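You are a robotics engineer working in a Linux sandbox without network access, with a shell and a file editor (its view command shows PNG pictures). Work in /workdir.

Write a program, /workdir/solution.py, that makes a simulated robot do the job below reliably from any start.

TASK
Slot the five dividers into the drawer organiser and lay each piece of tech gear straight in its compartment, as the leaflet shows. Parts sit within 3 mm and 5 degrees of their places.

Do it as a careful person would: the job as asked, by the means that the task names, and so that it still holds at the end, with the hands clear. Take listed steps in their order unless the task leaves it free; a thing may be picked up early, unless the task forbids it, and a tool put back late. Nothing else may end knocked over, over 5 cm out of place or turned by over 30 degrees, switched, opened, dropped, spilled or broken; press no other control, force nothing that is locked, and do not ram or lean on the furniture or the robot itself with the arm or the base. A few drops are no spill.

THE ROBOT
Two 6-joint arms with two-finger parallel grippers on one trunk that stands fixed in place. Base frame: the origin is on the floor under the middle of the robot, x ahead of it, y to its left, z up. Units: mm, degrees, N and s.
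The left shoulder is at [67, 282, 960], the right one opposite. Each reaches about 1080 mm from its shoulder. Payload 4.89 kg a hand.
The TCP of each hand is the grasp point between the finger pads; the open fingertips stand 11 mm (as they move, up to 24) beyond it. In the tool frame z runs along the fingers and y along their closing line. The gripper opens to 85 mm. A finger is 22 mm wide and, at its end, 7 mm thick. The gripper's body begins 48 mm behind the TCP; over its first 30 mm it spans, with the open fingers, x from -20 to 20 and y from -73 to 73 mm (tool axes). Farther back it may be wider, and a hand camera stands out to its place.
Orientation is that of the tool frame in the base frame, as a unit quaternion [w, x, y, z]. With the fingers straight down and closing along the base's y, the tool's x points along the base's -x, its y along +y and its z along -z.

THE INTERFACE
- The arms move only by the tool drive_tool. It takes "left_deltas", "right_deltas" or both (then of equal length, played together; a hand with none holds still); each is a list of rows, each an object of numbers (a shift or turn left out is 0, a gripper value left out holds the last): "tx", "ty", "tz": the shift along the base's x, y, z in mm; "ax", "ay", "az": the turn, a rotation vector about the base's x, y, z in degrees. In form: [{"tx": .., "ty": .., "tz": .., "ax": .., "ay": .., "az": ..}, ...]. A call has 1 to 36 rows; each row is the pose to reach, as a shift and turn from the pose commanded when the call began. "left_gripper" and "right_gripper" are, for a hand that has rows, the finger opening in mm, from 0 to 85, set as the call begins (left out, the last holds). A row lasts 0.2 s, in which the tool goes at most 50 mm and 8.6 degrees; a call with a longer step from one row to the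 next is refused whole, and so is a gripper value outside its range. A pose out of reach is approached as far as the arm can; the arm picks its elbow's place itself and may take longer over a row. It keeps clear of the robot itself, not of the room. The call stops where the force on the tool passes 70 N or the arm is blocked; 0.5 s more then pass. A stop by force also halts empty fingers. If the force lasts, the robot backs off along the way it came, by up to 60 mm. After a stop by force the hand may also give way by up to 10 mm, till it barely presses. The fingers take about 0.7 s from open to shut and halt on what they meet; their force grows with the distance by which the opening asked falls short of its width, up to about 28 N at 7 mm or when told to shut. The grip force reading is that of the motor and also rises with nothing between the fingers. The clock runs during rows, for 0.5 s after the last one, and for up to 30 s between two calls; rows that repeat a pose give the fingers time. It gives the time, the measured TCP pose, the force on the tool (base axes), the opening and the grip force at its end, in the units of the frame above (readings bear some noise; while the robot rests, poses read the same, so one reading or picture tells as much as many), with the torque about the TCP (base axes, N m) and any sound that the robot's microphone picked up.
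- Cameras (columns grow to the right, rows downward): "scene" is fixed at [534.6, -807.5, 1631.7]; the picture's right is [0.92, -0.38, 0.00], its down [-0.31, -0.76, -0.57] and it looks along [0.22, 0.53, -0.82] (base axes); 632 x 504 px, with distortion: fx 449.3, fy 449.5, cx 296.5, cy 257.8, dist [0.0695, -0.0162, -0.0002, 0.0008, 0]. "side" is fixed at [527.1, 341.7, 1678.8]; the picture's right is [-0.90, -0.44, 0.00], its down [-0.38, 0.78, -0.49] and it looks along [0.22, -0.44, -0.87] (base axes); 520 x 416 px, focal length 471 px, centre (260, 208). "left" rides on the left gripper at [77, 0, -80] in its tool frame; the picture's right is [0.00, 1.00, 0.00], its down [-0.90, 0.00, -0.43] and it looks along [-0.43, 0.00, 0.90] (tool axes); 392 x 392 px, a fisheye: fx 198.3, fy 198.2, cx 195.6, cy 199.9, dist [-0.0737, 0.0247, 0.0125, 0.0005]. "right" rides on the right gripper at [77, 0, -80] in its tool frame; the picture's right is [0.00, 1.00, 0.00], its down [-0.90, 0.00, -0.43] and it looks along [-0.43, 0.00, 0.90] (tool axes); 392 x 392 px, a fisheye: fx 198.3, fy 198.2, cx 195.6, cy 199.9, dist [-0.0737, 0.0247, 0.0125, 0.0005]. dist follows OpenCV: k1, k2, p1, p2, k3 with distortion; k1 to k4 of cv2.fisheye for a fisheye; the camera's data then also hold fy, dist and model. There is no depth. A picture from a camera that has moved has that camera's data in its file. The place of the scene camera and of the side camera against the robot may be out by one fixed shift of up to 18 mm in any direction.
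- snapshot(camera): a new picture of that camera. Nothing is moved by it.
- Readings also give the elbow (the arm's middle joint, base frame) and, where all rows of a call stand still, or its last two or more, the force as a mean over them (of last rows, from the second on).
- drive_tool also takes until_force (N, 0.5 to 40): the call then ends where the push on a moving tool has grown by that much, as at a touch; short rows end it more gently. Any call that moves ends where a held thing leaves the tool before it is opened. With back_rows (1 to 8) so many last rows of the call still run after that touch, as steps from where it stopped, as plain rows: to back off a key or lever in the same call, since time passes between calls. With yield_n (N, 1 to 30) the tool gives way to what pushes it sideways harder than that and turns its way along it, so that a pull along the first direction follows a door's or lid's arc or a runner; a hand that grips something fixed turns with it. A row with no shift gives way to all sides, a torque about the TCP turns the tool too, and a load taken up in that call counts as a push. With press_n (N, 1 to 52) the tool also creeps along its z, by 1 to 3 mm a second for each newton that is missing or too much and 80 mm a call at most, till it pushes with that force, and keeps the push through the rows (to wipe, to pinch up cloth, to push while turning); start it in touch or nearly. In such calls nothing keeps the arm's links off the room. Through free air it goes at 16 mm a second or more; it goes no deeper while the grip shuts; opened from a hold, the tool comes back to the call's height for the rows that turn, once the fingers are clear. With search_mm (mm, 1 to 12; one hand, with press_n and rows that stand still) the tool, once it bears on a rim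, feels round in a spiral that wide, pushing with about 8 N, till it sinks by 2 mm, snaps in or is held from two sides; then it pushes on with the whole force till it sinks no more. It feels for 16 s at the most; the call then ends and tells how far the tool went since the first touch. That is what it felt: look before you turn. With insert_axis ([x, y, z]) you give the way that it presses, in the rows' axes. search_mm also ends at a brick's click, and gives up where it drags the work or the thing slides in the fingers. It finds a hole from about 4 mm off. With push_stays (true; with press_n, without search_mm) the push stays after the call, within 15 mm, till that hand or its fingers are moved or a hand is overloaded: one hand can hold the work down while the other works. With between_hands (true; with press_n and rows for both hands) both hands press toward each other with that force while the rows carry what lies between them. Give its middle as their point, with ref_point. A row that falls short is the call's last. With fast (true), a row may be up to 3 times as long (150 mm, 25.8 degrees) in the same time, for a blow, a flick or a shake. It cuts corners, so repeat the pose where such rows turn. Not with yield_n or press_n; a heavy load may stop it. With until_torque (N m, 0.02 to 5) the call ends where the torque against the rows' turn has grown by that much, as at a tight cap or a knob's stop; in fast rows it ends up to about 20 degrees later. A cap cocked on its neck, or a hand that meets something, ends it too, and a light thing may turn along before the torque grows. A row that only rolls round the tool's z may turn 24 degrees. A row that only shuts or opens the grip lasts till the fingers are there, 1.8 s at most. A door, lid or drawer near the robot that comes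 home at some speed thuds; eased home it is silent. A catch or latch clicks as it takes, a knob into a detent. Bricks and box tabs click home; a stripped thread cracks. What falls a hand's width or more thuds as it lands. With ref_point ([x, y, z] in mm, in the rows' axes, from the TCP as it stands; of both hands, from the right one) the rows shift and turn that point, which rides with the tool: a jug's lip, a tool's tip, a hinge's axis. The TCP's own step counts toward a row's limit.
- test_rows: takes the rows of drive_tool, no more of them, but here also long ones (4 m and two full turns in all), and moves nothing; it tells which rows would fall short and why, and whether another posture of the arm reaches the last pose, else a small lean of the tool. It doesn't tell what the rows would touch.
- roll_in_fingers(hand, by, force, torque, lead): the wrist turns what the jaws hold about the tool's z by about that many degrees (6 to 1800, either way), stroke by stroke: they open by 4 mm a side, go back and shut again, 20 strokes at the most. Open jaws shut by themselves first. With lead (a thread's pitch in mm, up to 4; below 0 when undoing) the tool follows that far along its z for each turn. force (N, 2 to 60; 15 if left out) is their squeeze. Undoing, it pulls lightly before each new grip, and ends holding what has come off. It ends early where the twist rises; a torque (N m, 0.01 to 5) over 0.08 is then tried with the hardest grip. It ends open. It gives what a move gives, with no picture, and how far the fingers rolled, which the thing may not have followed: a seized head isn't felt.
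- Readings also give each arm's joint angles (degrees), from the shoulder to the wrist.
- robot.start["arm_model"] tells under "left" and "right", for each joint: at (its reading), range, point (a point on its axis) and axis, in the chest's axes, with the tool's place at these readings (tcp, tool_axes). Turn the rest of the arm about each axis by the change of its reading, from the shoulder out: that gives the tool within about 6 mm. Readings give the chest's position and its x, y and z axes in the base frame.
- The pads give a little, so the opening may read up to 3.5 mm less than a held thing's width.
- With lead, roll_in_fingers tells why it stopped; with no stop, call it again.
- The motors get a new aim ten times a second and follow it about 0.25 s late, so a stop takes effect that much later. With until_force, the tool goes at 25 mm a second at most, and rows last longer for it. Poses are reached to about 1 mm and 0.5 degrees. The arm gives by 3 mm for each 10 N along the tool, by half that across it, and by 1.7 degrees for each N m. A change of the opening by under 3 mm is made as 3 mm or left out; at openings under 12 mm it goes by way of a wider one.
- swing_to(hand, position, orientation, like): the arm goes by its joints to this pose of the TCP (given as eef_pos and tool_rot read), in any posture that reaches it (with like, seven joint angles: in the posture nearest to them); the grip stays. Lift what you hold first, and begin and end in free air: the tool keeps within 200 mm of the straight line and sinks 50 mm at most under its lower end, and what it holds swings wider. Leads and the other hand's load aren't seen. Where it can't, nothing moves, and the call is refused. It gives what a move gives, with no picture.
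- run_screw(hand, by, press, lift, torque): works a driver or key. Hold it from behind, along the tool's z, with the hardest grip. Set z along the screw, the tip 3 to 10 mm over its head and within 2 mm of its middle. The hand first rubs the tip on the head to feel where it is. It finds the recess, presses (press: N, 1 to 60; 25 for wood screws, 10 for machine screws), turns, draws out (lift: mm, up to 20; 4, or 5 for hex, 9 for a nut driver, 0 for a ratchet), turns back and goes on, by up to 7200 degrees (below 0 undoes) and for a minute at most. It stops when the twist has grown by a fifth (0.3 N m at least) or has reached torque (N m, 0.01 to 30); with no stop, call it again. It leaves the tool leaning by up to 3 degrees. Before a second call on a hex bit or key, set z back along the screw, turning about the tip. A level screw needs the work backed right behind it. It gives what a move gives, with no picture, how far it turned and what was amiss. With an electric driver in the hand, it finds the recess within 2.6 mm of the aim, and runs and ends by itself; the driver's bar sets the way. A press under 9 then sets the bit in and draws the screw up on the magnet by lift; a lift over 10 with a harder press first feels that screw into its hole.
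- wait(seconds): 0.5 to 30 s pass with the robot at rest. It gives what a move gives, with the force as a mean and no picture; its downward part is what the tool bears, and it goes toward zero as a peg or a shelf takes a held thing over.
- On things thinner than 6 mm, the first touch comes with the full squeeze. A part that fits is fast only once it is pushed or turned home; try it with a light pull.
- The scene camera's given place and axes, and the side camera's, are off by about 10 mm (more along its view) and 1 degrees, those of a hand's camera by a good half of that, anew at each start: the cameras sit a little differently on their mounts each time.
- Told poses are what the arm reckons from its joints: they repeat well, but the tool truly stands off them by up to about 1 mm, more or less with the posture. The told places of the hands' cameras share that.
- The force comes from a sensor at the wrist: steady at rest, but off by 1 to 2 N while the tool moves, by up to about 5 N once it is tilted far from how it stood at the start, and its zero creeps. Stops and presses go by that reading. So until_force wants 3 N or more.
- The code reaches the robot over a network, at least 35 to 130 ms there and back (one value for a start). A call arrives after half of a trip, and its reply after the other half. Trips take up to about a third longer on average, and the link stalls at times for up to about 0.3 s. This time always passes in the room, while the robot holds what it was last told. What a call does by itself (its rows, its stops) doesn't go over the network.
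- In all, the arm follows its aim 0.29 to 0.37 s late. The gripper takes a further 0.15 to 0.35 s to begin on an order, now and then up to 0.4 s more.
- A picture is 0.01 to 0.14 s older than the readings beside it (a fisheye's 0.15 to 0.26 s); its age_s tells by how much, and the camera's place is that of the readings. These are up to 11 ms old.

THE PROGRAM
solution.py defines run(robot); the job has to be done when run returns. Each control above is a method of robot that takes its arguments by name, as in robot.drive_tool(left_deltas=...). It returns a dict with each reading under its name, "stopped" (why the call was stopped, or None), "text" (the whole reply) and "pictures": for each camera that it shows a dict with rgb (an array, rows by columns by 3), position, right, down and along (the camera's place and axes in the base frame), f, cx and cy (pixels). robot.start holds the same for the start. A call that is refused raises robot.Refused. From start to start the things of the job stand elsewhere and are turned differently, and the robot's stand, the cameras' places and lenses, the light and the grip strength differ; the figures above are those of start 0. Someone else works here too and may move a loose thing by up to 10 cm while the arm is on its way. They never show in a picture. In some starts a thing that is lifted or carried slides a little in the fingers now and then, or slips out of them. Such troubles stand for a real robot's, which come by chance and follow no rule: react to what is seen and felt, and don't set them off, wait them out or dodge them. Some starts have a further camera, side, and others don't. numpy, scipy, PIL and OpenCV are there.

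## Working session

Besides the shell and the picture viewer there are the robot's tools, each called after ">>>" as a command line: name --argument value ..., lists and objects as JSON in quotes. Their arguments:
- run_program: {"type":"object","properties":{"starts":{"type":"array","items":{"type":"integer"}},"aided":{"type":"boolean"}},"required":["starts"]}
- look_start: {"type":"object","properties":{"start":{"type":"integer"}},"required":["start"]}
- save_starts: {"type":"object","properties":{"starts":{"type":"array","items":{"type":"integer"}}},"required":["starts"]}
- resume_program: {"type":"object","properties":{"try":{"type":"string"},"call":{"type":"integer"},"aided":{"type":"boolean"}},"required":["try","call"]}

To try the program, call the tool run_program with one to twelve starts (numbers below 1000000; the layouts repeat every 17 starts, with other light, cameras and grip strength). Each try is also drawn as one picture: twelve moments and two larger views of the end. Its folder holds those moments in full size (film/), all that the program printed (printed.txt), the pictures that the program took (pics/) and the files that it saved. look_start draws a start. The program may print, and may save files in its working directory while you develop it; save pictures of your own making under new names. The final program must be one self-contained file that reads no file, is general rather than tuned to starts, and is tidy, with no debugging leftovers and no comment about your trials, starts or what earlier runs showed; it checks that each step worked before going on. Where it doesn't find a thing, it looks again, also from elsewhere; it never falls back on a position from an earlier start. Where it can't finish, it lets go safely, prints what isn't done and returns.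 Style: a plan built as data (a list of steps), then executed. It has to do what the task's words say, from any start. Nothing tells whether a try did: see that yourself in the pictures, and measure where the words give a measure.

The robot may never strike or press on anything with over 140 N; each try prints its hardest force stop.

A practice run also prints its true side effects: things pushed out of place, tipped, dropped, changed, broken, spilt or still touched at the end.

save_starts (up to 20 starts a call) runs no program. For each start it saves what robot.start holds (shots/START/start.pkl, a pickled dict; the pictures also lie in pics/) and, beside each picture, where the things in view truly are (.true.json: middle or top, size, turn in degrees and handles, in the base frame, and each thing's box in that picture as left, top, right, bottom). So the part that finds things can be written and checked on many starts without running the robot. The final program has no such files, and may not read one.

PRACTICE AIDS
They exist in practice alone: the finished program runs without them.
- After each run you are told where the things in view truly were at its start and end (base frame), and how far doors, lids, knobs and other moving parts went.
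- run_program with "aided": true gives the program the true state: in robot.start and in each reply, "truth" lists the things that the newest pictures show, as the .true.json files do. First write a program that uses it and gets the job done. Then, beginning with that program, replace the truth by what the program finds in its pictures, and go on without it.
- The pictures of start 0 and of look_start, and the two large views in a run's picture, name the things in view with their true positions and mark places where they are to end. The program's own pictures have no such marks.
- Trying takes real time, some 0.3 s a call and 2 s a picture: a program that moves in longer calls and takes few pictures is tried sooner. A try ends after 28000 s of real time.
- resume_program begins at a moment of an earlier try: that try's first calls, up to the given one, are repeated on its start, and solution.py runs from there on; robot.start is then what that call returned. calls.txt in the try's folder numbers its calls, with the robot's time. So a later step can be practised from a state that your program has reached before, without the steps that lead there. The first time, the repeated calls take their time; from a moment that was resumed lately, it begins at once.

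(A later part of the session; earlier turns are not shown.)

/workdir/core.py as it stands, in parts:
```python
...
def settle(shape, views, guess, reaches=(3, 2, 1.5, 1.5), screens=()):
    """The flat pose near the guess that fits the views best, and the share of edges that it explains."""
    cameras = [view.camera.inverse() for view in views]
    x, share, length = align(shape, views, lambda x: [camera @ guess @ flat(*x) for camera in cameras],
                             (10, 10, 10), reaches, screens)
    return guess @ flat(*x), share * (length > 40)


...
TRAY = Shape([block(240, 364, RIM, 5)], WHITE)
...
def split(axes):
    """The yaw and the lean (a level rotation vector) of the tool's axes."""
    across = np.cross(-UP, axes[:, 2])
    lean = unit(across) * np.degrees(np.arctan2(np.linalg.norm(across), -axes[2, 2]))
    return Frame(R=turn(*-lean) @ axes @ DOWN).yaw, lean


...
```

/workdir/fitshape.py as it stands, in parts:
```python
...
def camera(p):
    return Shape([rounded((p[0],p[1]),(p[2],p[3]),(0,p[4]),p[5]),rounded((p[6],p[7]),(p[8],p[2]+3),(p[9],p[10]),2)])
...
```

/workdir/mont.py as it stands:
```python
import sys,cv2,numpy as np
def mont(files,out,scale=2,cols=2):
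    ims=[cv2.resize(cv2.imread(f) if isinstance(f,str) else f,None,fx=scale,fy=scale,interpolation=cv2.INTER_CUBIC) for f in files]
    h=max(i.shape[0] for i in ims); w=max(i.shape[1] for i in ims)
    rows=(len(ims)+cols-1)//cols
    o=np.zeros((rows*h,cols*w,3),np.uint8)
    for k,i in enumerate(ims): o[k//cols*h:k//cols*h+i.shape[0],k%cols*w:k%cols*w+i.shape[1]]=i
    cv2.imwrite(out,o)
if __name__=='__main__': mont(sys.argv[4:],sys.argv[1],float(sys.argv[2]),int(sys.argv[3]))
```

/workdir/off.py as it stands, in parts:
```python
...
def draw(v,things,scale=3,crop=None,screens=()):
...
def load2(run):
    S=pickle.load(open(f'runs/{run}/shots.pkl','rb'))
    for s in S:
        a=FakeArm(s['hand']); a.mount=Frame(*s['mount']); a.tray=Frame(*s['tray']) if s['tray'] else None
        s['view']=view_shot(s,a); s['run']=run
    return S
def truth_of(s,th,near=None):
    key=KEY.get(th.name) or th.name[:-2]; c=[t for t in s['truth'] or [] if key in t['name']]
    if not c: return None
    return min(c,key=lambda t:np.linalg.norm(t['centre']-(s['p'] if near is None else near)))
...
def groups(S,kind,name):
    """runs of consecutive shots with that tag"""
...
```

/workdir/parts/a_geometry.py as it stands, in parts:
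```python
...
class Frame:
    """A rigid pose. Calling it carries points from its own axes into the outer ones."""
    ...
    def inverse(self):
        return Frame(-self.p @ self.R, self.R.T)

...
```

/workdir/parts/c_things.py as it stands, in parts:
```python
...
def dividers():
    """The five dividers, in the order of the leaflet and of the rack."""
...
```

```bash
cd /workdir && cat parts/b_vision.py parts/c_things.py
```

```text
# ---------------------------------------------------------------- pictures and edge fitting

def lookup(image, pixels, mode=cv2.INTER_LINEAR):
    """The image's values at an array of (column, row) places."""
    places = np.asarray(pixels, np.float32).reshape(-1, 2)
    count = len(places)
    places = np.r_[places, np.zeros((1024 - count % 1024, 2), np.float32)].reshape(-1, 1024, 2)
    values = cv2.remap(image, places, None, mode, borderMode=cv2.BORDER_REPLICATE)
    return values.reshape(-1, *image.shape[2:])[:count].reshape(np.shape(pixels)[:-1] + image.shape[2:])


def ways(normals):
    """Which of 16 ways round the picture each normal points."""
    return (np.arctan2(normals[:, 1], normals[:, 0]) * 8 / np.pi).round().astype(int)


class View:
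    """One picture from a hand's fisheye camera."""

    def __init__(self, picture, arm, tray):
        self.rgb = picture["rgb"].astype(np.float32)
        self.focal = np.array([picture["f"], picture["fy"]])
        self.centre = np.array([picture["cx"], picture["cy"]])
        self.bend = np.r_[np.array(picture["dist"])[::-1], 1]
        axes = np.array([picture["right"], picture["down"], picture["along"]]).T
        self.told = arm.bias @ Frame(picture["position"], Rotation.from_matrix(axes).as_matrix())
        self.camera, self.tool, self.opening, self.tray = self.told @ arm.mount, arm.pose, arm.opening, tray
        self.novelty = np.ones((8, *self.rgb.shape[:2]), np.float32)
        self.kept_maps = {}

    def project(self, points):
        """The pixels of points that are given in the camera's axes."""
        radius = np.hypot(points[..., 0], points[..., 1]) + 1e-9
        angle = np.arctan2(radius, points[..., 2])
        scale = angle * np.polyval(self.bend, np.minimum(angle, 1.4) ** 2) / radius
        return self.centre + self.focal * points[..., :2] * scale[..., None]

    def pixels(self, points):
        return self.project(self.camera.inverse()(points))

    def inside(self, pixels):
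        limit = np.array(self.rgb.shape[1::-1]) - 5
        return ((pixels > 4) & (pixels < limit)).all(-1) & (np.linalg.norm(pixels - self.centre, axis=-1) < 200)

    def shows(self, points, screens=()):
        """Which points lie in the picture, behind neither the gripper nor a (solid, frame) of screens."""
        shown = self.inside(self.pixels(points))
        fingers = [(solid, self.tool) for solid in gripper_solids(round(self.opening))[:5]]
        for margin, bodies in ((2.5, fingers), (1.5, screens)):
            for solid, frame in bodies:
                local = frame.inverse()
                shown &= ~solid.hides(local(self.camera.p), local(points), margin)
        return shown

    def edges(self, shape, in_camera, screens=()):
        """The shape's visible edge points, with their pixels, outward normals and lengths in pixels."""
        points, tangents, outward, lengths = shape.edges(in_camera.inverse().p)
        pixels = self.project(in_camera(points))
        along = self.project(in_camera(points + tangents)) - pixels
        normals = unit(along)[:, ::-1] * [1, -1]
        sides = ((self.project(in_camera(points + outward)) - pixels) * normals).sum(1)
        normals *= np.where(sides < 0, -1, 1)[:, None]
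        keep = self.shows((self.camera @ in_camera)(points), screens)
        return points[keep], pixels[keep], normals[keep], (lengths * np.linalg.norm(along, axis=1))[keep]

    def discount(self, known):
        """Makes the edges of a list of known (shape, frame) count for less."""
        for shape, frame in known:
            _, pixels, normals, lengths = self.edges(shape, self.camera.inverse() @ frame)
            halves = normals[:, ::-1] * [1, -1] * lengths[:, None] / 2
            lines = (np.stack([pixels - halves, pixels + halves], 1) * 4).round().astype(np.int32)
            for way, layer in enumerate(self.novelty):
                cv2.polylines(layer, list(lines[np.abs(wrap(ways(normals) - way, 8)) < 2]), False, 0.3, 3, shift=2)

    def edge_maps(self, shape, slack):
        """For 16 outward ways, how clear an edge of the shape lies within slack of each pixel (0 to 1)."""
        slack = round(slack)
        if (shape.bright, slack) in self.kept_maps:
            return self.kept_maps[shape.bright, slack]
        smooth = cv2.GaussianBlur(self.rgb, (0, 0), 0.8)
        du, dv = (cv2.Sobel(smooth, cv2.CV_32F, *way, scale=1 / 8) for way in ((1, 0), (0, 1)))
        disc = cv2.getStructuringElement(cv2.MORPH_ELLIPSE, (2 * slack + 1,) * 2)
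        inside = self.inside(np.stack(np.indices(du.shape[:2])[::-1], -1))
        maps = []
        for way, angle in enumerate(np.radians(np.arange(16) * 22.5)):
            c, s = np.float32([np.cos(angle), np.sin(angle)])
            sharpness = contrast(du * c + dv * s, shape) - np.linalg.norm(du * s - dv * c, axis=-1)
            clear = np.tanh(np.maximum(sharpness, 0) / (25 if shape.bright else 14)) * inside * self.novelty[way % 8]
            maps.append(cv2.GaussianBlur(cv2.dilate(clear, disc), (0, 0), 0.5 + 0.3 * slack))
        return self.kept_maps.setdefault((shape.bright, slack), np.array(maps))

    @cached_property
    def table_colour(self):
        spots = self.tray([(x, y, 0) for x in range(-100, 300, 12) for y in range(-500, 500, 12) if abs(y) > 200])
        remoteness = np.linalg.norm(spots - self.camera.p, axis=1) + 1000 * ~self.shows(spots)
        return np.median(lookup(self.rgb, self.pixels(spots[np.argsort(remoteness)[:500]])), axis=0)

    def tints(self, pixels):
        """The pixels' colours against the table's: red less green, blue less green, and lightness."""
        red, green, blue = np.moveaxis((lookup(self.rgb, pixels) + 10) / (self.table_colour + 10), -1, 0)
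        mean = (red + green + blue) / 3
        return np.stack([(red - green) / mean, (blue - green) / mean, np.log(mean) / 2], -1)


def contrast(change, shape):
    """How much of an edge of this shape an outward change of colour is."""
    return -change @ np.float32(shape.bright) if shape.bright else np.linalg.norm(change, axis=-1)


def search(shape, views, guess, reach, step, yaws, lifts=(0,), screens=()):
    """The pose on a grid round the guess at which most of the shape's edges show."""
    xs, ys = (np.arange(-(r // step), r // step + 1) * step for r in np.broadcast_to(reach, 2))
    shifts = np.array(list(itertools.product(xs, ys, lifts)), float)
    scores = np.zeros((len(yaws), len(shifts)))
    for view in views:
        to_camera = view.camera.inverse()
        maps = view.edge_maps(shape, 0.6 * step * view.focal[0] / np.linalg.norm(to_camera(guess.p)))
        for score, yaw in zip(scores, yaws):
            in_camera = to_camera @ guess @ flat(0, 0, yaw)
            points, _, normals, lengths = view.edges(shape, in_camera, screens)
            thin = slice(None, None, 1 + len(points) // 100)
            pixels = view.project(in_camera(points[thin]) + (shifts @ to_camera.R.T)[:, None])
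            column, row = np.clip(pixels.round().astype(int), 0, maps.shape[1] - 1).transpose(2, 0, 1)
            score += maps[ways(normals[thin]), row, column] @ lengths[thin] / (lengths[thin].sum() + 20)
    row, column = np.unravel_index(scores.argmax(), scores.shape)
    return (guess @ flat(0, 0, yaws[row])).shifted(shifts[column])


def match_edges(view, shape, in_camera, reach, screens):
    """For each visible edge point, the sharpest edge of the picture within reach (pixels) of it."""
    points, pixels, normals, lengths = view.edges(shape, in_camera, screens)
    offsets = np.arange(-reach - 0.75, reach + 0.76, 0.25)
    sideways = np.array([-1.2, 0, 1.2])[:, None, None, None] * (normals[:, ::-1] * [1, -1])[:, None]
    places = pixels[:, None] + offsets[:, None] * normals[:, None] + sideways
    colours = lookup(view.rgb, places, cv2.INTER_CUBIC).mean(0)
    sharpness, offsets = contrast(colours[:, 4:] - colours[:, :-4], shape), offsets[2:-2]
    before, middle, after = sharpness[:, :-2], sharpness[:, 1:-1], sharpness[:, 2:]
    peaks = middle * (middle >= before) * (middle > after) * np.exp(-0.5 * (offsets[1:-1] / reach) ** 2)
    best = np.arange(len(points)), peaks.argmax(1)
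    between = (before - after)[best] / np.minimum(2 * (before - 2 * middle + after)[best], -1e-6)
    found = pixels + (offsets[1:-1][best[1]] + 0.25 * np.clip(between, -0.5, 0.5))[:, None] * normals
    trust = np.clip((middle[best] - 5) / 25, 0, 1) * (peaks[best] > 0)
    column, row = pixels.round().astype(int).T
    return points, found, normals, lengths, trust, view.novelty[ways(normals) % 8, row, column]


def align(shape, views, in_cameras, spreads, reaches=(3, 2, 1.5, 1.5), screens=(), start=0):
    """Finds the numbers x for which the shape, at in_cameras(x), lies on the edges in the views.

    spreads tells how far each number may be from 0. Also gives the share of the visible
    outline that lies on an edge, and that outline's length in pixels.
    """
    x = np.zeros(len(spreads)) + start
    prior = np.diag(1 / np.square(spreads, dtype=float))
    for reach in reaches:
        matches = [match_edges(view, shape, pose, reach, screens) for view, pose in zip(views, in_cameras(x))]
        lengths, trust, novelty = (np.concatenate([match[k] for match in matches]) for k in (3, 4, 5))

        def misses(numbers):
            return np.concatenate([((view.project(pose(points)) - found) * normals).sum(1)
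                                   for view, pose, (points, found, normals, *_)
                                   in zip(views, in_cameras(numbers), matches)])

        miss = misses(x)
        slopes = np.stack([(misses(x + change) - miss) * 100 for change in np.eye(len(x)) / 100], 1)
        left = miss
        for _ in range(6):
            weights = lengths * trust * novelty / (1 + (left / (0.3 * reach)) ** 2) ** 2
            step = -np.linalg.solve(slopes.T * weights @ slopes + prior, slopes.T * weights @ miss + prior @ x)
            left = miss + slopes @ step
        x += step
    on_edge = (np.abs(left) < 0.9) & (trust > 0.1)
    return x, lengths @ (on_edge * novelty) / (lengths.sum() + 1e-9), lengths.sum()


def settle(shape, views, guess, reaches=(3, 2, 1.5, 1.5), screens=()):
    """The flat pose near the guess that fits the views best, and the share of edges that it explains."""
    cameras = [view.camera.inverse() for view in views]
    x, share, length = align(shape, views, lambda x: [camera @ guess @ flat(*x) for camera in cameras],
                             (10, 10, 10), reaches, screens)
    return guess @ flat(*x), share * (length > 40)


def calibrate(shape, views, guess):
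    """Finds where one hand's camera truly sits and where the shape stands, from views of all sides."""
    def in_cameras(x):
        return [(view.told @ nudge(x[:6])).inverse() @ guess @ flat(*x[6:]) for view in views]

    def misses(x):
        return np.r_[np.ravel([pose(corners) for pose in in_cameras(x)]) - np.ravel(seen), 4 * x / spreads]

    spreads, corners = np.array([8, 8, 14, 1, 1, 1, 30, 30, 5]), shape.solids[0].corners
    seen = [(view.camera.inverse() @ search(shape, [view], guess, 42, 6, (-3, 0, 3), range(-27, 28, 9)))(corners)
            for view in views]
    start = least_squares(misses, np.zeros(9), loss="soft_l1", f_scale=4).x
    x, share, _ = align(shape, views, in_cameras, spreads, (8, 6, 4, 3, 2, 1.5, 1.5), start=start)
    return nudge(x[:6]), guess @ flat(*x[6:]), share


# ---------------------------------------------------------------- the things of the job
# The organiser's frame lies under its middle, with x away from the robot and y to the left.
# Every loose thing's frame lies under its middle too, with x along its length.

FLOOR, RIM = 4.0, 34.0
NOTCHES = (-64.4, 0, 64.4)
WHITE, WOOD = (0.9, 0.55, 0.25), (1.0, 0.3, -0.55)
TRAY = Shape([block(240, 364, RIM, 5)], WHITE)
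TRAY_WALLS = [box(xs, ys, (0, RIM)) for side in (-1, 1)
              for xs, ys in (((116 * side, 120 * side), (-182, 182)), ((-120, 120), (178 * side, 182 * side)))]
GROUNDS = [box((-900, 900), (-900, 900), (-99, 0), 999), block(240, 364, FLOOR, 999)]


@dataclass(eq=False)
class Thing:
    """A part to be moved. place is where it belongs in the organiser, pose where it was last seen."""
    name: str
    size: tuple
    shape: Shape
    place: Frame
    tint: tuple             # its colour against the table's, see View.tints
    mark: tuple = None      # a line that tells its ends apart: middle, half its run, step aside, colour weights
    period: int = 180       # the turn after which it lies as the leaflet shows again
    grip: tuple = None      # where the fingers take it: x, y, width there, height of the fingertips
    play: float = 12        # how far along it the fingers may be from there
    soft: bool = False
    crest: Shape = None     # a divider's top face
    pose: Frame = None
    last: np.ndarray = None  # where to look first for it while its pose isn't known
    face: np.ndarray = None  # the pattern on its top, as first seen
    failures: tuple = ()    # the tool's poses at which it couldn't be taken

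    def __post_init__(self):
        self.grip = self.grip or (0, 0, self.size[1], 5)
        self.middle = self.size[2] / 2 * UP
        self.bulk = block(*self.size, spacing=5)
        self.body = [self.bulk] if self.crest else self.shape.solids
        self.skin = np.vstack([np.r_[solid.points, solid.corners] for solid in self.body])

    def lying(self, pose):
        """Its frame and size as if the face that the pose has lowest were its bottom."""
        axes = max(CUBE_TURNS, key=lambda axes: 1e6 * (pose.R @ axes)[2, 2] + self.size @ np.abs(axes[:, 0]) + np.trace(axes) / 9)
        size = self.size @ np.abs(axes)
        return Frame(self.middle - axes[:, 2] * size[2] / 2, axes), size

    @property
    def upright(self):
        return self.pose.R[2, 2] > 0.99999


def top_strips(length, notches, y=0):
    """A divider's top face, between its notches."""
    ends = [-length / 2, *(x + side for x in notches for side in (-4.3, 4.3)), length / 2]
    return [box(xs, (y - 2, y + 2), (27.95, 28), 2.5) for xs in zip(ends[::2], ends[1::2])]


def board(length, notches, heights):
    """A divider's halves; the heights are of its plain edge, its notches' root, their throat and their mouth."""
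    ends = [(-length / 2, 0), *((x, side) for x in notches for side in (-1, 1)), (length / 2, 0)]
    teeth = [[(x + side * gap, z) for x, side in pair for gap, z in zip((2.3, 2.3, 4.3), heights[1:])]
             for pair in zip(ends[::2], ends[1::2])]
    back = itertools.product((-length / 2, length / 2), heights[:2])
    return Shape([Solid([(x, y, z) for x, z in outline for y in (-2, 2)], 4) for outline in (back, *teeth)])


def dividers():
    """The five dividers, in the order of the leaflet and of the rack."""
    long = board(354, NOTCHES, (0, 14, 24, 28)), Shape(top_strips(354, NOTCHES), WOOD)
    short = board(230, (-32, 32), (28, 14, 4, 0)), Shape(top_strips(230, ()), WOOD)
    return [Thing(f"{kind} divider {number}", (length, 4, 28), shape, place, (0.24, -0.33, 0.04),
                  grip=(0, 0, 4, 8), play=72, crest=crest)
            for kind, length, (shape, crest), places in (
                ("long", 354, long, [flat(x, 0, -90, FLOOR) for x in (-32, 32)]),
                ("short", 230, short, [flat(0, y, 0, FLOOR) for y in NOTCHES[::-1]]))
            for number, place in enumerate(places, 1)]


RACK_PITCH = 24
RACK = Shape([strip for k, length in enumerate((354, 354, 230, 230, 230))
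              for strip in top_strips(length, NOTCHES if k < 2 else (), RACK_PITCH * k)], WOOD)
RACK_PARTS = [box(xs, (-15, 111), (-4, top)) for xs, top in (((-102, -82), 16), ((-102, 102), 0), ((82, 102), 16))]
LEAFLET = Shape([Solid([(x + t, y, z) for x, z in ((0, 0), (148, 257)) for t in (0, 1) for y in (-210, 210)], 6)], WHITE)
LEAFLET_STAND = Solid([(x, y, z) for x, z in ((0, 0), (148, 257), (180, 0)) for y in (-210, 210)], 50)


def cell(row, column, yaw):
    """A compartment's middle; rows count from the far one, columns from the left."""
    return flat((75, 0, -75)[row], (122, 32, -32, -122)[column], yaw, FLOOR)


def pebble(length, width, height, radius):
    return rounded((-length / 2, length / 2), (-width / 2, width / 2), (0, height), radius)


def loft(stations):
    """A domed body along x; the stations list (x, half width, height)."""
    section = ((0.98, 0), (1, 0.27), (0.88, 0.6), (0.71, 0.85), (0.29, 1))
    return Solid([(x, side * half * y, height * z) for x, half, height in stations
                  for side in (-1, 1) for y, z in section])


def gear():
    """The twelve pieces, in the order of the leaflet's steps 4 and 5."""
    stations = [(-47.5, 2.5, 9.7), (-45, 10.2, 14.3), (-39, 18.3, 21.2), (-30, 24.4, 26), (-18, 28, 30.7), (-3, 25.5, 31.4),
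                (14, 24.5, 25), (32, 24.8, 21.4), (43, 21.4, 16.7), (47.5, 12.7, 10.6)]
    mouse = [loft(stations[:6]), loft(stations[5:]),
             Solid([(x, side * y, z) for x, y in ((-33, 22.2), (-19, 28.2), (7, 25)) for side in (-1, 1) for z in (12, 15.5)])]
    clamp = [block(59, 29.6, 14.4), box((-29.5, -21), (-14.8, 14.8), (14.4, 32.3)),
             box((21, 29.5), (-14.8, 14.8), (14.4, 32.3)), box((-19.5, 19.5), (-11.4, 11.4), (14.4, 14.9))]
    tripod = [rounded((-48.8, 16), (-12.5, 12.5), (0, 12.6), 3), rounded((-48.8, 16), (-5.9, 5.9), (9.6, 25.7), 3),
              rounded((13.8, 32.5), (-12.6, 12.6), (0, 26), 3.5), lathe([(32.5, 10.6), (40.7, 10.6)], 0, 13)]
    camera = [rounded((-30, 30), (-10.2, 15.5), (0, 42.5), 5.3), rounded((3, 26.2), (-15.4, -7), (15.2, 37.5), 2)]
    microphone = [lathe([(-46.6, 10.3), (-15.4, 10.3)], 0, 17.5), box((-40.5, -21.2), (-9.2, 9.2), (0, 2)),
                  lathe([(-16.4, 15.5), (-14.4, 17.5), (39.2, 17.5), (44.6, 15), (47.1, 9.4)], 0, 17.5)]
    charger = [pebble(30, 30, 35.5, 3.5), box((-6, 6), (-2.3, 2.3), (35.5, 35.6))]
    return [
        Thing("green carton", (88, 50, 34), Shape([block(88, 50, 34)]), cell(0, 0, -90), (-0.09, -0.18, 0.07),
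              grip=(0, 0, 50, 10), soft=True),
        Thing("white carton", (96, 30, 24), Shape([block(96, 30, 24)]), cell(1, 0, -90), (0.14, -0.13, 0.1),
              soft=True),
        Thing("mouse", (95, 56, 31), Shape(mouse), cell(2, 0, -90), (0.58, 0.06, 0.1),
              ((18, 0, 25), (14, 0, -3), (0, 11, -1), (-1, 0, 0)), 360, (-15, 0, 55.5, 3), play=4),
        Thing("battery case", (58, 33, 20), Shape([pebble(58, 33, 20.3, 3)]), cell(0, 1, 0), (0.77, -0.4, 0),
              grip=(0, 0, 33, 4), play=8),
        Thing("charger", (30, 30, 36), Shape(charger, inner_edges=True), cell(1, 1, -90), (0.14, -0.12, 0.1),
              ((0, 0, 35.5), (6, 0, 0), (0, 5, 0), (-1, 0, 0)), grip=(0, 0, 30, 12), play=0),
        Thing("phone clamp", (60, 32, 33), Shape(clamp, inner_edges=True), cell(2, 1, 0), (-0.15, 0.3, -0.14),
              grip=(0, 0, 32, 3), play=8),
        Thing("card safe", (62, 32, 21), Shape([pebble(62, 32, 21, 6)]), cell(0, 2, 0), (0.28, -0.46, 0.03),
              grip=(0, 0, 32, 4), play=8),
        Thing("earbud case", (44, 32, 26), Shape([pebble(44, 32, 25.5, 8.5)]), cell(1, 2, -90), (-0.8, -0.16, -0.05),
              ((9, 0, 25.5), (0, 8, 0), (2.5, 0, 0), (0, -1, 0)), 360, play=3),
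        Thing("action camera", (60, 32, 42), Shape(camera), cell(2, 2, 0), (0.1, -0.1, 0.05),
              ((-15, 3, 42), (0, 3, 0), (9, 0, 0), (1, -1, 0)), 360, (-11, 3, 26, 18), play=1),
        Thing("power bank", (92, 50, 24), Shape([pebble(91, 50, 23.5, 5.5)]), cell(0, 3, -90), (0.46, 0.52, -0.09),
              ((30.5, 0, 24), (0, 10, 0), (5, 0, 0), (0, 1, 0)), 360, play=6),
        Thing("tripod", (98, 26, 26), Shape(tripod), cell(1, 3, -90), (1.2, -0.11, -0.1),
              ((22, 0, 25), (0, 4, 0), (14, 0, 0), (-1, 0, 0)), 360, (6, 0, 26, 2.5), play=6),
        Thing("microphone", (94, 35, 35), Shape(microphone), cell(2, 3, -90), (0.15, -0.07, -0.47),
              ((-36, 0, 27), (0, 5, 0), (7, 0, 0), (1, -1, 0)), 360, (4, 0, 35, 7), play=8),
    ]
```

```bash
cd /workdir && cat parts/f_grasps.py devrun.py off.py build.sh
```

```text
# ---------------------------------------------------------------- choosing how to move a thing

FINGER_ENDS = np.array([(x, y, tip_length(0)) for x in range(-11, 12) for y in (-7, 0, 7)])


@dataclass
class Scene:
    """Lists of (solid, frame): the hand must keep off the obstacles and grounds, and should off the fences."""
    obstacles: list
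    grounds: list
    fences: list


@dataclass
class Grasp:
    """take and hold are the tool's pose in the thing's frame: as the fingers close, and once it is lifted."""
    cost: float
    take: Frame
    hold: Frame
    width: float
    arm: Arm = None
    opening: float = None


@dataclass
class Move:
    """A thing is taken by the first grasp and set down at the goal by the last; two hands pass it at the meeting."""
    cost: float
    grasps: list
    goal: Frame
    meeting: Frame = None


def tool_on(grip, yaw, pitch, roll):
    """The tool's pose in a thing's frame with the pads on the grip and no fingertip below its height."""
    x, y, width, height = grip
    tip = tip_length(width)
    pads = Frame([x, y, 0], tool_axes(yaw, pitch, roll)) @ Frame([0, 0, 11 - tip])
    corners = pads([(a, b * (width / 2 + 5), tip) for a in (-11, 11) for b in (-1, 1)])
    return pads.shifted((height - corners[:, 2].min()) * UP)


def leaning(grips, pitches, rolls, frame=Frame()):
    """The grasps, plainest first, at a list of (cost, grip, yaw) with the tool leaning in every way."""
    return sorted((Grasp(cost + (pitch / 22) ** 2 + abs(pitch) / 40 + abs(roll) / 2.5,
                         frame @ tool_on(grip, yaw + flip, pitch, roll), frame @ tool_on(grip, yaw + flip, pitch, 0), grip[2])
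                   for cost, grip, yaw in grips for flip in (0, 180) for pitch in pitches for roll in rolls),
                  key=lambda grasp: grasp.cost)


@lru_cache(maxsize=None)
def upright_grasps(thing):
    """The grasps with which the thing can be set down the right way up."""
    x, y, width, height = thing.grip
    length, _, top = thing.size
    shifts = np.linspace(-1, 1, 9 if thing.crest else 3) if thing.play else [0]
    grips = [(abs(shift) * 1.5, (x + shift * thing.play, y, width, height), 0) for shift in shifts]
    if not thing.crest:
        grips.append((2.5, (x, y, width, (height + top - 9) / 2), 0))
    if length < 70:
        grips += [(4 * (length > width) + abs(shift) / 4, (0, y + shift, length, height), 90) for shift in (0, -4, 4)]
    return leaning(grips, (-45, -30, -20, -10, 0, 10, 20, 30, 45), (-16, -12, -8, -4, 0, 4, 8, 12, 16))


def lying_grasps(thing):
    """Grasps from above on the thing as it lies now."""
    def grip_at(axes, along, height):
        frame = lying @ Frame(R=axes)
        pad = [(along + x, 0, height + z) for x in (-9, 0, 9) for z in (1, 2, 8, 15)]
        spans = np.hstack([solid.span(frame([along, -1e4, height]), frame(pad)) for solid in thing.body])
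        ys = (spans[:, spans[0] < spans[1]] - 1) * 1e4
        return (*axes[:2] @ [along, (ys.max() + ys.min()) / 2, 0], np.ptp(ys), height) if ys.size else None

    lying, size = thing.lying(thing.pose)
    heights = (-5, 0.8) if size[2] < 10 else (max(4, size[2] - 45), max(size[2] - 26, size[2] / 2 - 2), size[2] - 5.5)
    grips = [(abs(shift) + rank ** 3, grip_at(turn(z=yaw), shift * min(span / 3, 72), height), yaw)
             for yaw, span in ((0, size[0]), (90, size[1])) for shift in (-1, -0.5, 0, 0.5, 1)
             for rank, height in enumerate(heights)]
    return leaning([way for way in grips if way[1] and way[1][2] < 70], range(-45, 46, 15), (-12, 0, 12), lying)


def crowding(gap):
    return max(0, 5 - gap) ** 2 / 6 if gap > 0.2 else np.inf


def taking(grasp, arm, thing, scene):
    """The grasp as this arm would make it on the thing where it lies, or None."""
    tool = thing.pose @ grasp.take
    if tool.R[2, 2] > -0.55 or not arm.reaches(tool, tool.shifted(35 * UP)) \
            or hand_clearance(tool, grasp.width, scene.grounds) < 0.2:
        return None
    obstacles = scene.obstacles + [(solid, thing.pose) for solid in thing.body]
    slant = 14 * abs(grasp.take.R[:, 1] @ grasp.hold.R[:, 2])
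    cost, _, opening = min((crowding(hand_clearance(tool, opening, obstacles)), -opening, opening)
                           for opening in np.minimum(grasp.width + slant + np.array([4, 7, 10, 14]), 85))
    cost += max(0, -hand_clearance(tool, opening, scene.fences)) / 15 + arm.posture(tool)[2] / 600
    cost += 8 * max(0, tool.R[2, 2] - grasp.take.R[2, 2])
    cost += 3 * sum(np.linalg.norm(tool.p - other.p) < 6 and abs(tool.R[:, 1] @ other.R[:, 1]) > 0.99 for other in thing.failures)
    return replace(grasp, cost=grasp.cost + cost, arm=arm, opening=opening) if cost < np.inf else None


def leaving(grasp, arm, goal, scene):
    """The cost of setting a thing down at the goal with this grasp."""
    tool = goal @ grasp.hold
    if tool.R[2, 2] > -0.55 or not arm.reaches(tool, tool.shifted(45 * UP)) \
            or hand_clearance(tool, grasp.width, scene.grounds) < 0.2:
        return np.inf
    return arm.posture(tool)[2] / 600 + crowding(hand_clearance(tool, grasp.width + 3, scene.obstacles)) / 3


def best_carry(arm, thing, grasps, goals, scene, limit=np.inf):
    """The cheapest move of one arm to one of a list of (cost, goal), or None if none costs less than the limit."""
    best = None
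    for grasp in grasps if goals else ():
        if grasp.cost + goals[0][0] >= limit:
            break
        grasp = taking(grasp, arm, thing, scene)
        for extra, goal in goals if grasp else ():
            cost = grasp.cost + extra
            if cost < limit and (cost := cost + leaving(grasp, arm, goal, scene)) < limit:
                best, limit = Move(cost, [grasp], goal), cost
    return best


def meeting_place(thing, first, second, spot):
    """A pose over the spot in which two hands can hold the thing at once by these grasps, or None."""
    ahead, across = first.hold.R[:, 2] + second.hold.R[:, 2], (second.hold.R[:, 2] - first.hold.R[:, 2]) * first.arm.side
    if not -0.7 < first.hold.R[:, 2] @ second.hold.R[:, 2] < 0.3:
        return None
    for (still, opening), (moving, room) in itertools.permutations(((first.hold, first.width), (second.hold, second.width))):
        obstacles = [(solid, still) for solid in gripper_solids(round(opening))]
        if any(hand_clearance(moving @ Frame([0, 0, -back]), min(room + wider, 85), obstacles) < 5
               for back, wider in ((0, 0), (0, 20), (30, 20))):
            return None
    for lean in (0, 20, 40, -15):
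        axes = turn(y=-lean) @ np.array([np.cross(unit(ahead), unit(across)), unit(across), -unit(ahead)])
        meeting = Frame(spot - axes @ (first.hold.p + second.hold.p) / 2, axes)
        meeting = meeting.shifted((spot[2] + 120 - meeting(thing.skin)[:, 2].min()) * UP)
        if all(grasp.arm.reaches(meeting @ grasp.hold) for grasp in (first, second)):
            return meeting
    return None


def best_exchange(giver, taker, thing, grasps, goals, scene, spot, limit=np.inf):
    """The cheapest move in which one hand passes the thing to the other, or None if none costs less than the limit."""
    firsts = list(itertools.islice(filter(None, (taking(grasp, giver, thing, scene) for grasp in grasps)), 200))
    seconds = [(grasp.cost + extra + leaving(grasp, taker, goal, scene), replace(grasp, arm=taker, opening=min(grasp.width + 20, 85)), goal)
               for grasp in (upright_grasps(thing) if firsts else ()) if np.allclose(grasp.take.R, grasp.hold.R)
               for extra, goal in goals]
    seconds = {id(grasp.hold): (cost, grasp, goal) for cost, grasp, goal in sorted(seconds, key=lambda way: -way[0])}
    moves = [Move(first.cost + cost, [first, second], goal) for first in firsts for cost, second, goal in seconds.values()]
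    for move in sorted(moves, key=lambda move: move.cost):
        if move.cost >= limit:
            break
        move.meeting = meeting_place(thing, *move.grasps, spot)
        if move.meeting:
            return move
    return None


def rake_pose(arm, thing, way, shift, scene):
    """Where shut, leaning fingers bear on the thing's far top edge so as to draw it along a level way, or None."""
    frame = flat(*thing.pose(thing.middle)[:2], np.degrees(np.arctan2(way[1], way[0])))
    skin = frame.inverse()(thing.pose(thing.skin))
    far, top = skin[np.abs(skin[:, 1] - shift) < 12, 0].min(), skin[:, 2].max()
    own = [(solid, thing.pose) for solid in thing.body]
    for overhang, lean, flip in itertools.product((5, 3, 1, -1, -3), (26, 14), (1, -1)):
        tool = frame @ Frame([far - overhang, shift, top], turn(y=-lean) @ tool_axes(90 - 90 * flip))
        tool = tool @ Frame([-11 * flip, 0, -tip_length(0)])
        sinks = np.arange(0, 14, 0.5)
        sink = next((z for z in sinks if clearance(tool.shifted(-z * UP)(FINGER_ENDS), own) < 0), None)
        if sink and arm.reaches(tool, tool.shifted(30 * UP)) and hand_clearance(tool.shifted(-sink * UP), 0, scene.obstacles) > 0.6:
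            return tool.shifted(-sink * UP)
    return None

"""dev wrapper: logs, tags, view metadata, forced drops for testing the recovery"""
import core, pickle, numpy as np, traceback, time, json, os
np.set_printoptions(suppress=True, linewidth=200)
STATE=dict(tag='',t=0,truth=None,calls=0); SHOTS=[]
def LOG(*a,level=1): print(f"[{STATE['calls']}]",*a,file=open('log.txt' if level==1 else 'log2.txt','a'))
KEY={'green carton':'green','white carton':'white','mouse':'mouse','battery case':'orange','phone clamp':'clamp','card safe':'yellow','action camera':'camera','power bank':'purple','tripod':'tripod','microphone':'shotgun'}
def TRUE(thing,near):
    key=KEY.get(thing.name) or thing.name[:-2]
    c=[t for t in STATE['truth'] or [] if key in t['name'] and (thing.name in KEY or thing.crest)]
    return min(c,key=lambda t:np.linalg.norm(t['centre']-near)) if c else None
def ERR(thing,pose,limit=None):
    c=pose([-3*(thing.name=='tripod'),0,thing.size[2]/2]); t=TRUE(thing,c)
    if not t: return None
    e=((t['centre']-c)@pose.R).round(1); y=core.wrap(t['yaw']-pose.yaw,thing.period if thing.name!='action camera' else 180)
    if limit: return f"{thing.name} {e} {y:.0f}" if np.abs(e).max()>limit or abs(y)>limit else 0
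    return f"{e} {y:.0f}"+(f" tilt {t['tilt']} vs {np.degrees(np.arccos(np.clip(pose.R[2,2],-1,1))):.0f}" if t.get('tilt') else '')
def MISS(thing):
    o=[t for t in STATE['truth'] or [] if 'organiser' in t['name']]
    if not o: return None
    return ERR(thing,core.flat(*o[0]['centre'][:2],STATE['job'].tray.yaw,740)@thing.place)
def TAG(t): STATE['tag']=t
def NOTE(**k): SHOTS[-1].update(k)
core.LOG,core.TAG,core.NOTE,core.ERR,core.MISS=LOG,TAG,NOTE,ERR,MISS
class Spy:
    def __init__(s,r): s.r=r; s.start=r.start; s.Refused=r.Refused; STATE['truth']=r.start.get('truth')
    def __getattr__(s,n):
        f=getattr(s.r,n)
        def g(*a,**k):
            rep=f(*a,**k); STATE['calls']+=1; STATE['t']=rep.get('t',STATE['t'])
            if rep.get('truth'): STATE['truth']=rep['truth']
            if n=='snapshot': STATE['pic']=rep['pictures'][k['camera']]; STATE['ptruth']=rep.get('truth')
            if rep.get('stopped') and "row's line" not in rep['stopped']: LOG('   STOP',rep['stopped'][:200])
            for l in rep.get('text','').split('\n'):
                if any(w in l.lower() for w in ('sound','heard','short')) and 'divider' not in l: LOG('   TEXT',l[:200])
            return rep
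        return g
_look=core.Arm.look
def look(a,tray):
    v=_look(a,tray)
    SHOTS.append(dict(hand=a.name,tag=STATE['tag'],call=STATE['calls'],pic=STATE['pic'],p=a.pose.p,R=a.pose.R,w=a.opening,truth=STATE['ptruth'],mount=(a.mount.p,a.mount.R),bias=(a.bias.p,a.bias.R),tray=(tray.p,tray.R) if tray else None))
    return v
core.Arm.look=look
_init=core.Table.__init__
def init(job,robot): _init(job,robot); STATE['job']=job
core.Table.__init__=init
CFG=json.load(open('/workdir/chaos.json')) if os.path.exists('/workdir/chaos.json') else {}
RNG=np.random.default_rng()
_set_down=core.Job.set_down
def set_down(job,thing,goal):
    """test only: lets go of the thing somewhere on the way"""
    n=STATE.setdefault('drops',{}); grasp=job.held; arm=grasp.arm
    if n.get(thing.name,0)<CFG.get('each',1) and RNG.random()<CFG.get('dividers' if thing.crest else 'gear',0):
        n[thing.name]=n.get(thing.name,0)+1
        end=(goal@grasp.hold).shifted(52*core.UP); start=arm.aim.at_height(end.p[2]); rows=arm.line(start,end,.7)
        k=int(len(rows)*min(1.0,RNG.uniform(CFG.get('from',0.15),CFG.get('to',1.1)))); k=max(k,1)
        job.travel(arm,rows[k-1]); LOG('  CHAOS drop at',k,'of',len(rows))
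        arm.load=None
        arm.drive(rows[k:k+2]+[rows[min(k+1,len(rows)-1)]]*5,min(85,grasp.width+22))
        raise core.Setback('it slipped out of the fingers')
    return _set_down(job,thing,goal)
core.Job.set_down=set_down
def run(robot,main=None):
    t=time.process_time()
    try: (main or core.run)(Spy(robot))
    except Exception: print(traceback.format_exc()); LOG(traceback.format_exc())
    LOG('end, cpu',round(time.process_time()-t),'pictures',len(SHOTS),'t',STATE['t'])
    pickle.dump(SHOTS,open('shots.pkl','wb'))
"""offline helpers"""
from core import *
import core
core.LOG=lambda *a,**k: None
import pickle,json,glob,time
from mont import mont
class FakeArm:
    def __init__(s,name='right'): s.name=name; s.mount=Frame(); s.pose=Frame(); s.opening=85; s.bias=Frame(); s.tray=None
def view_file(f,arm=None,opening=85):
    arm=arm or FakeArm()
    d=json.load(open(f[:-4]+'.json')); d['rgb']=cv2.imread(f)[:,:,::-1].copy()
    v=View(d,arm,arm.tray); v.tool=v.told@CAMERA_IN_TOOL.inverse(); v.opening=opening
    return v
def view_shot(s,arm):
    arm.pose=Frame(s['p'],s['R']); arm.opening=s['w']; arm.bias=Frame(*s.get('bias',())); v=View(s['pic'],arm,arm.tray); v.arm=arm; return v
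def draw(v,things,scale=3,crop=None,screens=()):
    im=cv2.resize(np.clip(v.rgb,0,255).astype(np.uint8)[:,:,::-1],None,fx=scale,fy=scale,interpolation=cv2.INTER_CUBIC)
    for k,(sh,fr) in enumerate(things):
        _,px,_,_=v.edges(sh,v.camera.inverse()@fr,screens)
        for p in px: cv2.circle(im,tuple(((p+.5)*scale*16-8).astype(int).tolist()),12,[(0,0,255),(0,255,0),(255,0,0),(0,255,255),(255,0,255)][k%5],-1,cv2.LINE_AA,4)
    if crop is not None:
        c=(v.pixels(np.array(crop[0],float))*scale).astype(int); r=int(crop[1]*scale)
        im=cv2.copyMakeBorder(im,1500,1500,1500,1500,cv2.BORDER_CONSTANT)[c[1]+1500-r:c[1]+1500+r,c[0]+1500-r:c[0]+1500+r]
    return im
def load(run):
    S=pickle.load(open(f'runs/{run}/shots.pkl','rb')); arms={}
    for s in S:
        a=arms.setdefault(s['hand'],FakeArm(s['hand'])); a.mount=Frame(*s['mount']); a.tray=Frame(*s['tray'])
        s['view']=view_shot(s,a)
    return S
def bgr(v): return np.clip(v.rgb,0,255).astype(np.uint8)[:,:,::-1]
def ortho(v,fr,half=(60,40),res=4,z=0):
    """rectified picture, local x to the right, local y up"""
    xs=np.arange(-half[0],half[0],1/res); ys=np.arange(half[1],-half[1],-1/res)
    X,Y=np.meshgrid(xs,ys); P=fr(np.stack([X,Y,np.full_like(X,z)],-1))
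    return np.clip(lookup(v.rgb,v.pixels(P),cv2.INTER_CUBIC),0,255).astype(np.uint8)[:,:,::-1].copy()
RUNS=['008_start1','008_start3','009_start0','009_start7','009_start8','009_start11','009_start14']
def tpose(s,key):
    t=[t for t in s['truth'] if key in t['name']][0]
    return flat(*t['centre'][:2],t['yaw'],s['tray'][0][2]),t['size']
def grid(im,half,res):
    for x in range(-int(half[0])//10*10,int(half[0]),10):
        for y in range(-int(half[1])//10*10,int(half[1]),10):
            cv2.circle(im,(int((x+half[0])*res),int((half[1]-y)*res)),2 if x==0 and y==0 else 1,(0,255,255),-1)
    return im
KEY={'green carton':'green','white carton':'white','mouse':'mouse','battery case':'orange','phone clamp':'clamp','card safe':'yellow','action camera':'camera','power bank':'purple','tripod':'tripod','microphone':'shotgun'}
def load2(run):
    S=pickle.load(open(f'runs/{run}/shots.pkl','rb'))
    for s in S:
        a=FakeArm(s['hand']); a.mount=Frame(*s['mount']); a.tray=Frame(*s['tray']) if s['tray'] else None
        s['view']=view_shot(s,a); s['run']=run
    return S
def truth_of(s,th,near=None):
    key=KEY.get(th.name) or th.name[:-2]; c=[t for t in s['truth'] or [] if key in t['name']]
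    if not c: return None
    return min(c,key=lambda t:np.linalg.norm(t['centre']-(s['p'] if near is None else near)))
def true_frame(t,th,z=None):
    return flat(*t['centre'][:2],t['yaw'],t['foot_top_z'][0] if z is None else z)@flat(3*(th.name=='tripod'),0)
def groups(S,kind,name):
    """runs of consecutive shots with that tag"""
    out=[]; last=-9
    for k,s in enumerate(S):
        if s['tag']==f'{kind} {name}':
            if k!=last+1: out.append([])
            out[-1].append(s); s['k']=k; last=k
    return out
cat parts/[a-z]_*.py > core.py
```

```bash
cd /workdir
cat > t20.py <<'E'
from off import *
S=load2('019_start9'); D={d.name:d for d in dividers()}
ims=[]
for name in list(D)[:3]:
    th=D[name]; G=groups(S,'rackends',name)[0]; pose=Frame(*G[-1]['pose'])
    print(name,'truth',truth_of(G[0],th,pose.p)['centre'],pose.p.round(1))
    for s in G:
        v=s['view']; p,sh=settle(th.crest,[v],pose,(4,3,2,1.5)); e=pose.inverse()@p
        print('  cam',pose.inverse()(v.camera.p).round(),'yaw',round(split(v.tool.R)[0]),e.p.round(2),round(e.yaw,2),round(sh,2))
        if name!='long divider 2': ims.append(draw(v,[(th.crest,p)],1.5))
    for idx in ((0,1),(2,3),(0,2),(1,3),(0,1,2,3)):
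        p,sh=settle(th.crest,[G[i]['view'] for i in idx],pose,(4,3,2,1.5)); e=pose.inverse()@p; print('  ',idx,e.p.round(2),round(e.yaw,2),round(sh,2))
    G=groups(S,'slotends',name)[0]; tray=G[0]['view'].tray
    for s in G:
        v=s['view']; p,sh=settle(TRAY,[v],tray,(4,3,2,1.5)); e=tray.inverse()@p
        print('  slot cam',tray.inverse()(v.camera.p).round(),'yaw',round(split(v.tool.R)[0]),e.p.round(2),round(e.yaw,2),round(sh,2))
    for s in groups(S,'over',name)[0]:
        v=s['view']; 
        if 'hold' in s: hold=Frame(*s['hold'])
        pose=v.tool@hold.inverse(); p,sh=settle(th.crest,[v],pose,(4,3,2,1.5)); e=pose.inverse()@p
        print('  inhand',hold.p.round(1),round(split(v.tool.R)[0]),e.p.round(2),round(e.yaw,2),round(sh,2))
cv2.imwrite('v1.png',np.vstack([np.hstack(ims[i:i+4]) for i in (0,4)]))
E
python3 t20.py
```

```text
long divider 1 truth [883.0, -113.0, 758.0] [ 882.1 -112.1  743.5]
  cam [148.  -4. 166.] yaw -88 [0.2  1.07 0.  ] 0.0 0.76
  cam [-166.   -4.  166.] yaw -88 [-0.22  1.01  0.  ] -0.18 0.86
  cam [-113.  -55.  165.] yaw 92 [-0.22 -0.86  0.  ] -0.13 0.99
  cam [165.   3. 166.] yaw 92 [ 0.2  -0.88  0.  ] 0.23 0.84
   (0, 1) [-0.03  1.21  0.  ] -0.07 0.83
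   (2, 3) [ 0.05 -0.59  0.  ] 0.02 0.91
   (0, 2) [0.02 0.24 0.  ] 0.37 0.82
   (1, 3) [-0.04  0.51  0.  ] -0.41 0.8
   (0, 1, 2, 3) [ 0.02 -0.56  0.  ] 0.04 0.52
  slot cam [ -35. -147.  169.] yaw -90 [ 0.62 -0.2   0.  ] 0.09 1.0
  slot cam [-36. 166. 169.] yaw -90 [ 0.57 -0.7   0.  ] -0.08 0.99
  slot cam [-30. 150. 170.] yaw 90 [ 0.22 -0.53  0.  ] 0.1 0.98
  slot cam [ -29. -165.  170.] yaw 90 [-0.27 -0.49  0.  ] -0.01 1.0
  inhand [ 0.   0.  32.3] 90 [-0.09 -1.77 -0.  ] 0.05 0.64
  inhand [ 0.   0.  32.3] 90 [-0.37 -1.96  0.  ] 0.17 0.65
  inhand [ 0.   0.  32.3] 90 [-0.09 -1.4   0.  ] 0.21 0.35
long divider 2 truth [906.0, -112.0, 758.0] [ 906.1 -111.4  743.5]
  cam [148.  -3. 166.] yaw -88 [0.41 1.06 0.  ] -0.22 0.98
  cam [-158.  -22.  166.] yaw -88 [-0.21  0.15  0.  ] -0.09 0.95
  cam [-102.  -76.  166.] yaw 92 [-0.27 -1.41  0.  ] -0.11 0.99
  cam [165.   2. 166.] yaw 92 [ 0.27 -0.65  0.  ] -0.04 0.95
   (0, 1) [-0.09  0.38  0.  ] 0.02 0.95
   (2, 3) [ 0.2  -0.99  0.  ] 0.1 0.96
   (0, 2) [ 0.23 -0.4   0.  ] 0.35 0.9
   (1, 3) [ 0.   -0.21  0.  ] -0.25 0.94
   (0, 1, 2, 3) [0.04 0.34 0.  ] 0.01 0.5
  slot cam [  28. -148.  170.] yaw -90 [ 1.05 -0.43  0.  ] -0.01 0.93
  slot cam [ 28. 166. 170.] yaw -90 [ 0.71 -0.99  0.  ] -0.05 0.81
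  slot cam [ 34. 150. 170.] yaw 90 [-0.81 -0.72  0.  ] -0.01 1.0
  slot cam [  34. -164.  170.] yaw 90 [-0.68 -0.11  0.  ] -0.03 1.0
  inhand [ 0.   0.  32.3] 90 [-0.51 -1.72  0.  ] 0.14 0.73
  inhand [ 0.   0.  32.3] 90 [-0.78 -1.96  0.  ] 0.16 0.69
  inhand [ 0.   0.  32.3] 90 [-0.45 -1.82  0.  ] 0.08 0.59
short divider 1 truth [930.0, -112.0, 758.0] [ 930.1 -110.7  743.5]
  cam [ 85.  -4. 166.] yaw -88 [0.26 0.61 0.  ] -0.1 1.0
  cam [-98. -23. 166.] yaw -88 [0.25 0.19 0.  ] -0.11 1.0
  cam [-51. -68. 167.] yaw 92 [-0.33 -1.29  0.  ] -0.14 1.0
  cam [104.  -5. 166.] yaw 92 [-0.   -0.92  0.  ] -0.11 0.94
   (0, 1) [0.25 0.39 0.  ] 0.03 1.0
   (2, 3) [-0.06 -1.12  0.  ] 0.02 0.96
   (0, 2) [ 0.24 -0.42  0.  ] 0.58 0.73
   (1, 3) [ 0.09 -0.36  0.  ] -0.49 0.86
   (0, 1, 2, 3) [0.19 0.37 0.  ] 0.03 0.5
  slot cam [-87.  68. 170.] yaw -180 [ 0.12 -1.65  0.  ] 0.08 1.0
  slot cam [102.  68. 170.] yaw 179 [ 0.12 -0.88  0.  ] -0.02 0.99
  slot cam [ 72.  55. 170.] yaw 0 [ 0.39 -0.19  0.  ] 0.04 1.0
  slot cam [-104.   62.  170.] yaw 0 [0.37 0.04 0.  ] 0.12 0.99
  inhand [ 2.3 -0.  33.8] 0 [ 1.24 -2.06  0.  ] -0.15 0.99
  inhand [ 2.3 -0.  33.8] 0 [ 1.08 -1.81  0.  ] -0.21 0.97
  inhand [ 2.3 -0.  33.8] 0 [ 0.18 -3.81  0.  ] 2.68 0.15
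```

```bash
cd /workdir && cat > t21.py <<'E'
from off import *
S=load2('019_start9'); D={d.name:d for d in dividers()}
ims=[]
for name in ('long divider 1','short divider 1'):
    th=D[name]; s=groups(S,'over',name)[0][0]; v=s['view']; pose=v.tool@Frame(*s['hold']).inverse()
    ims.append(draw(v,[(th.crest,pose),(TRAY,v.tray)],2.2))
s=groups(S,'rackends','short divider 1')[0]
r=[draw(x['view'],[],2.2) for x in (s[0],s[2])]
cv2.imwrite('v1.png',np.vstack([np.hstack(ims),np.hstack(r)]))
E
python3 t21.py
```

```text
(no output)
```

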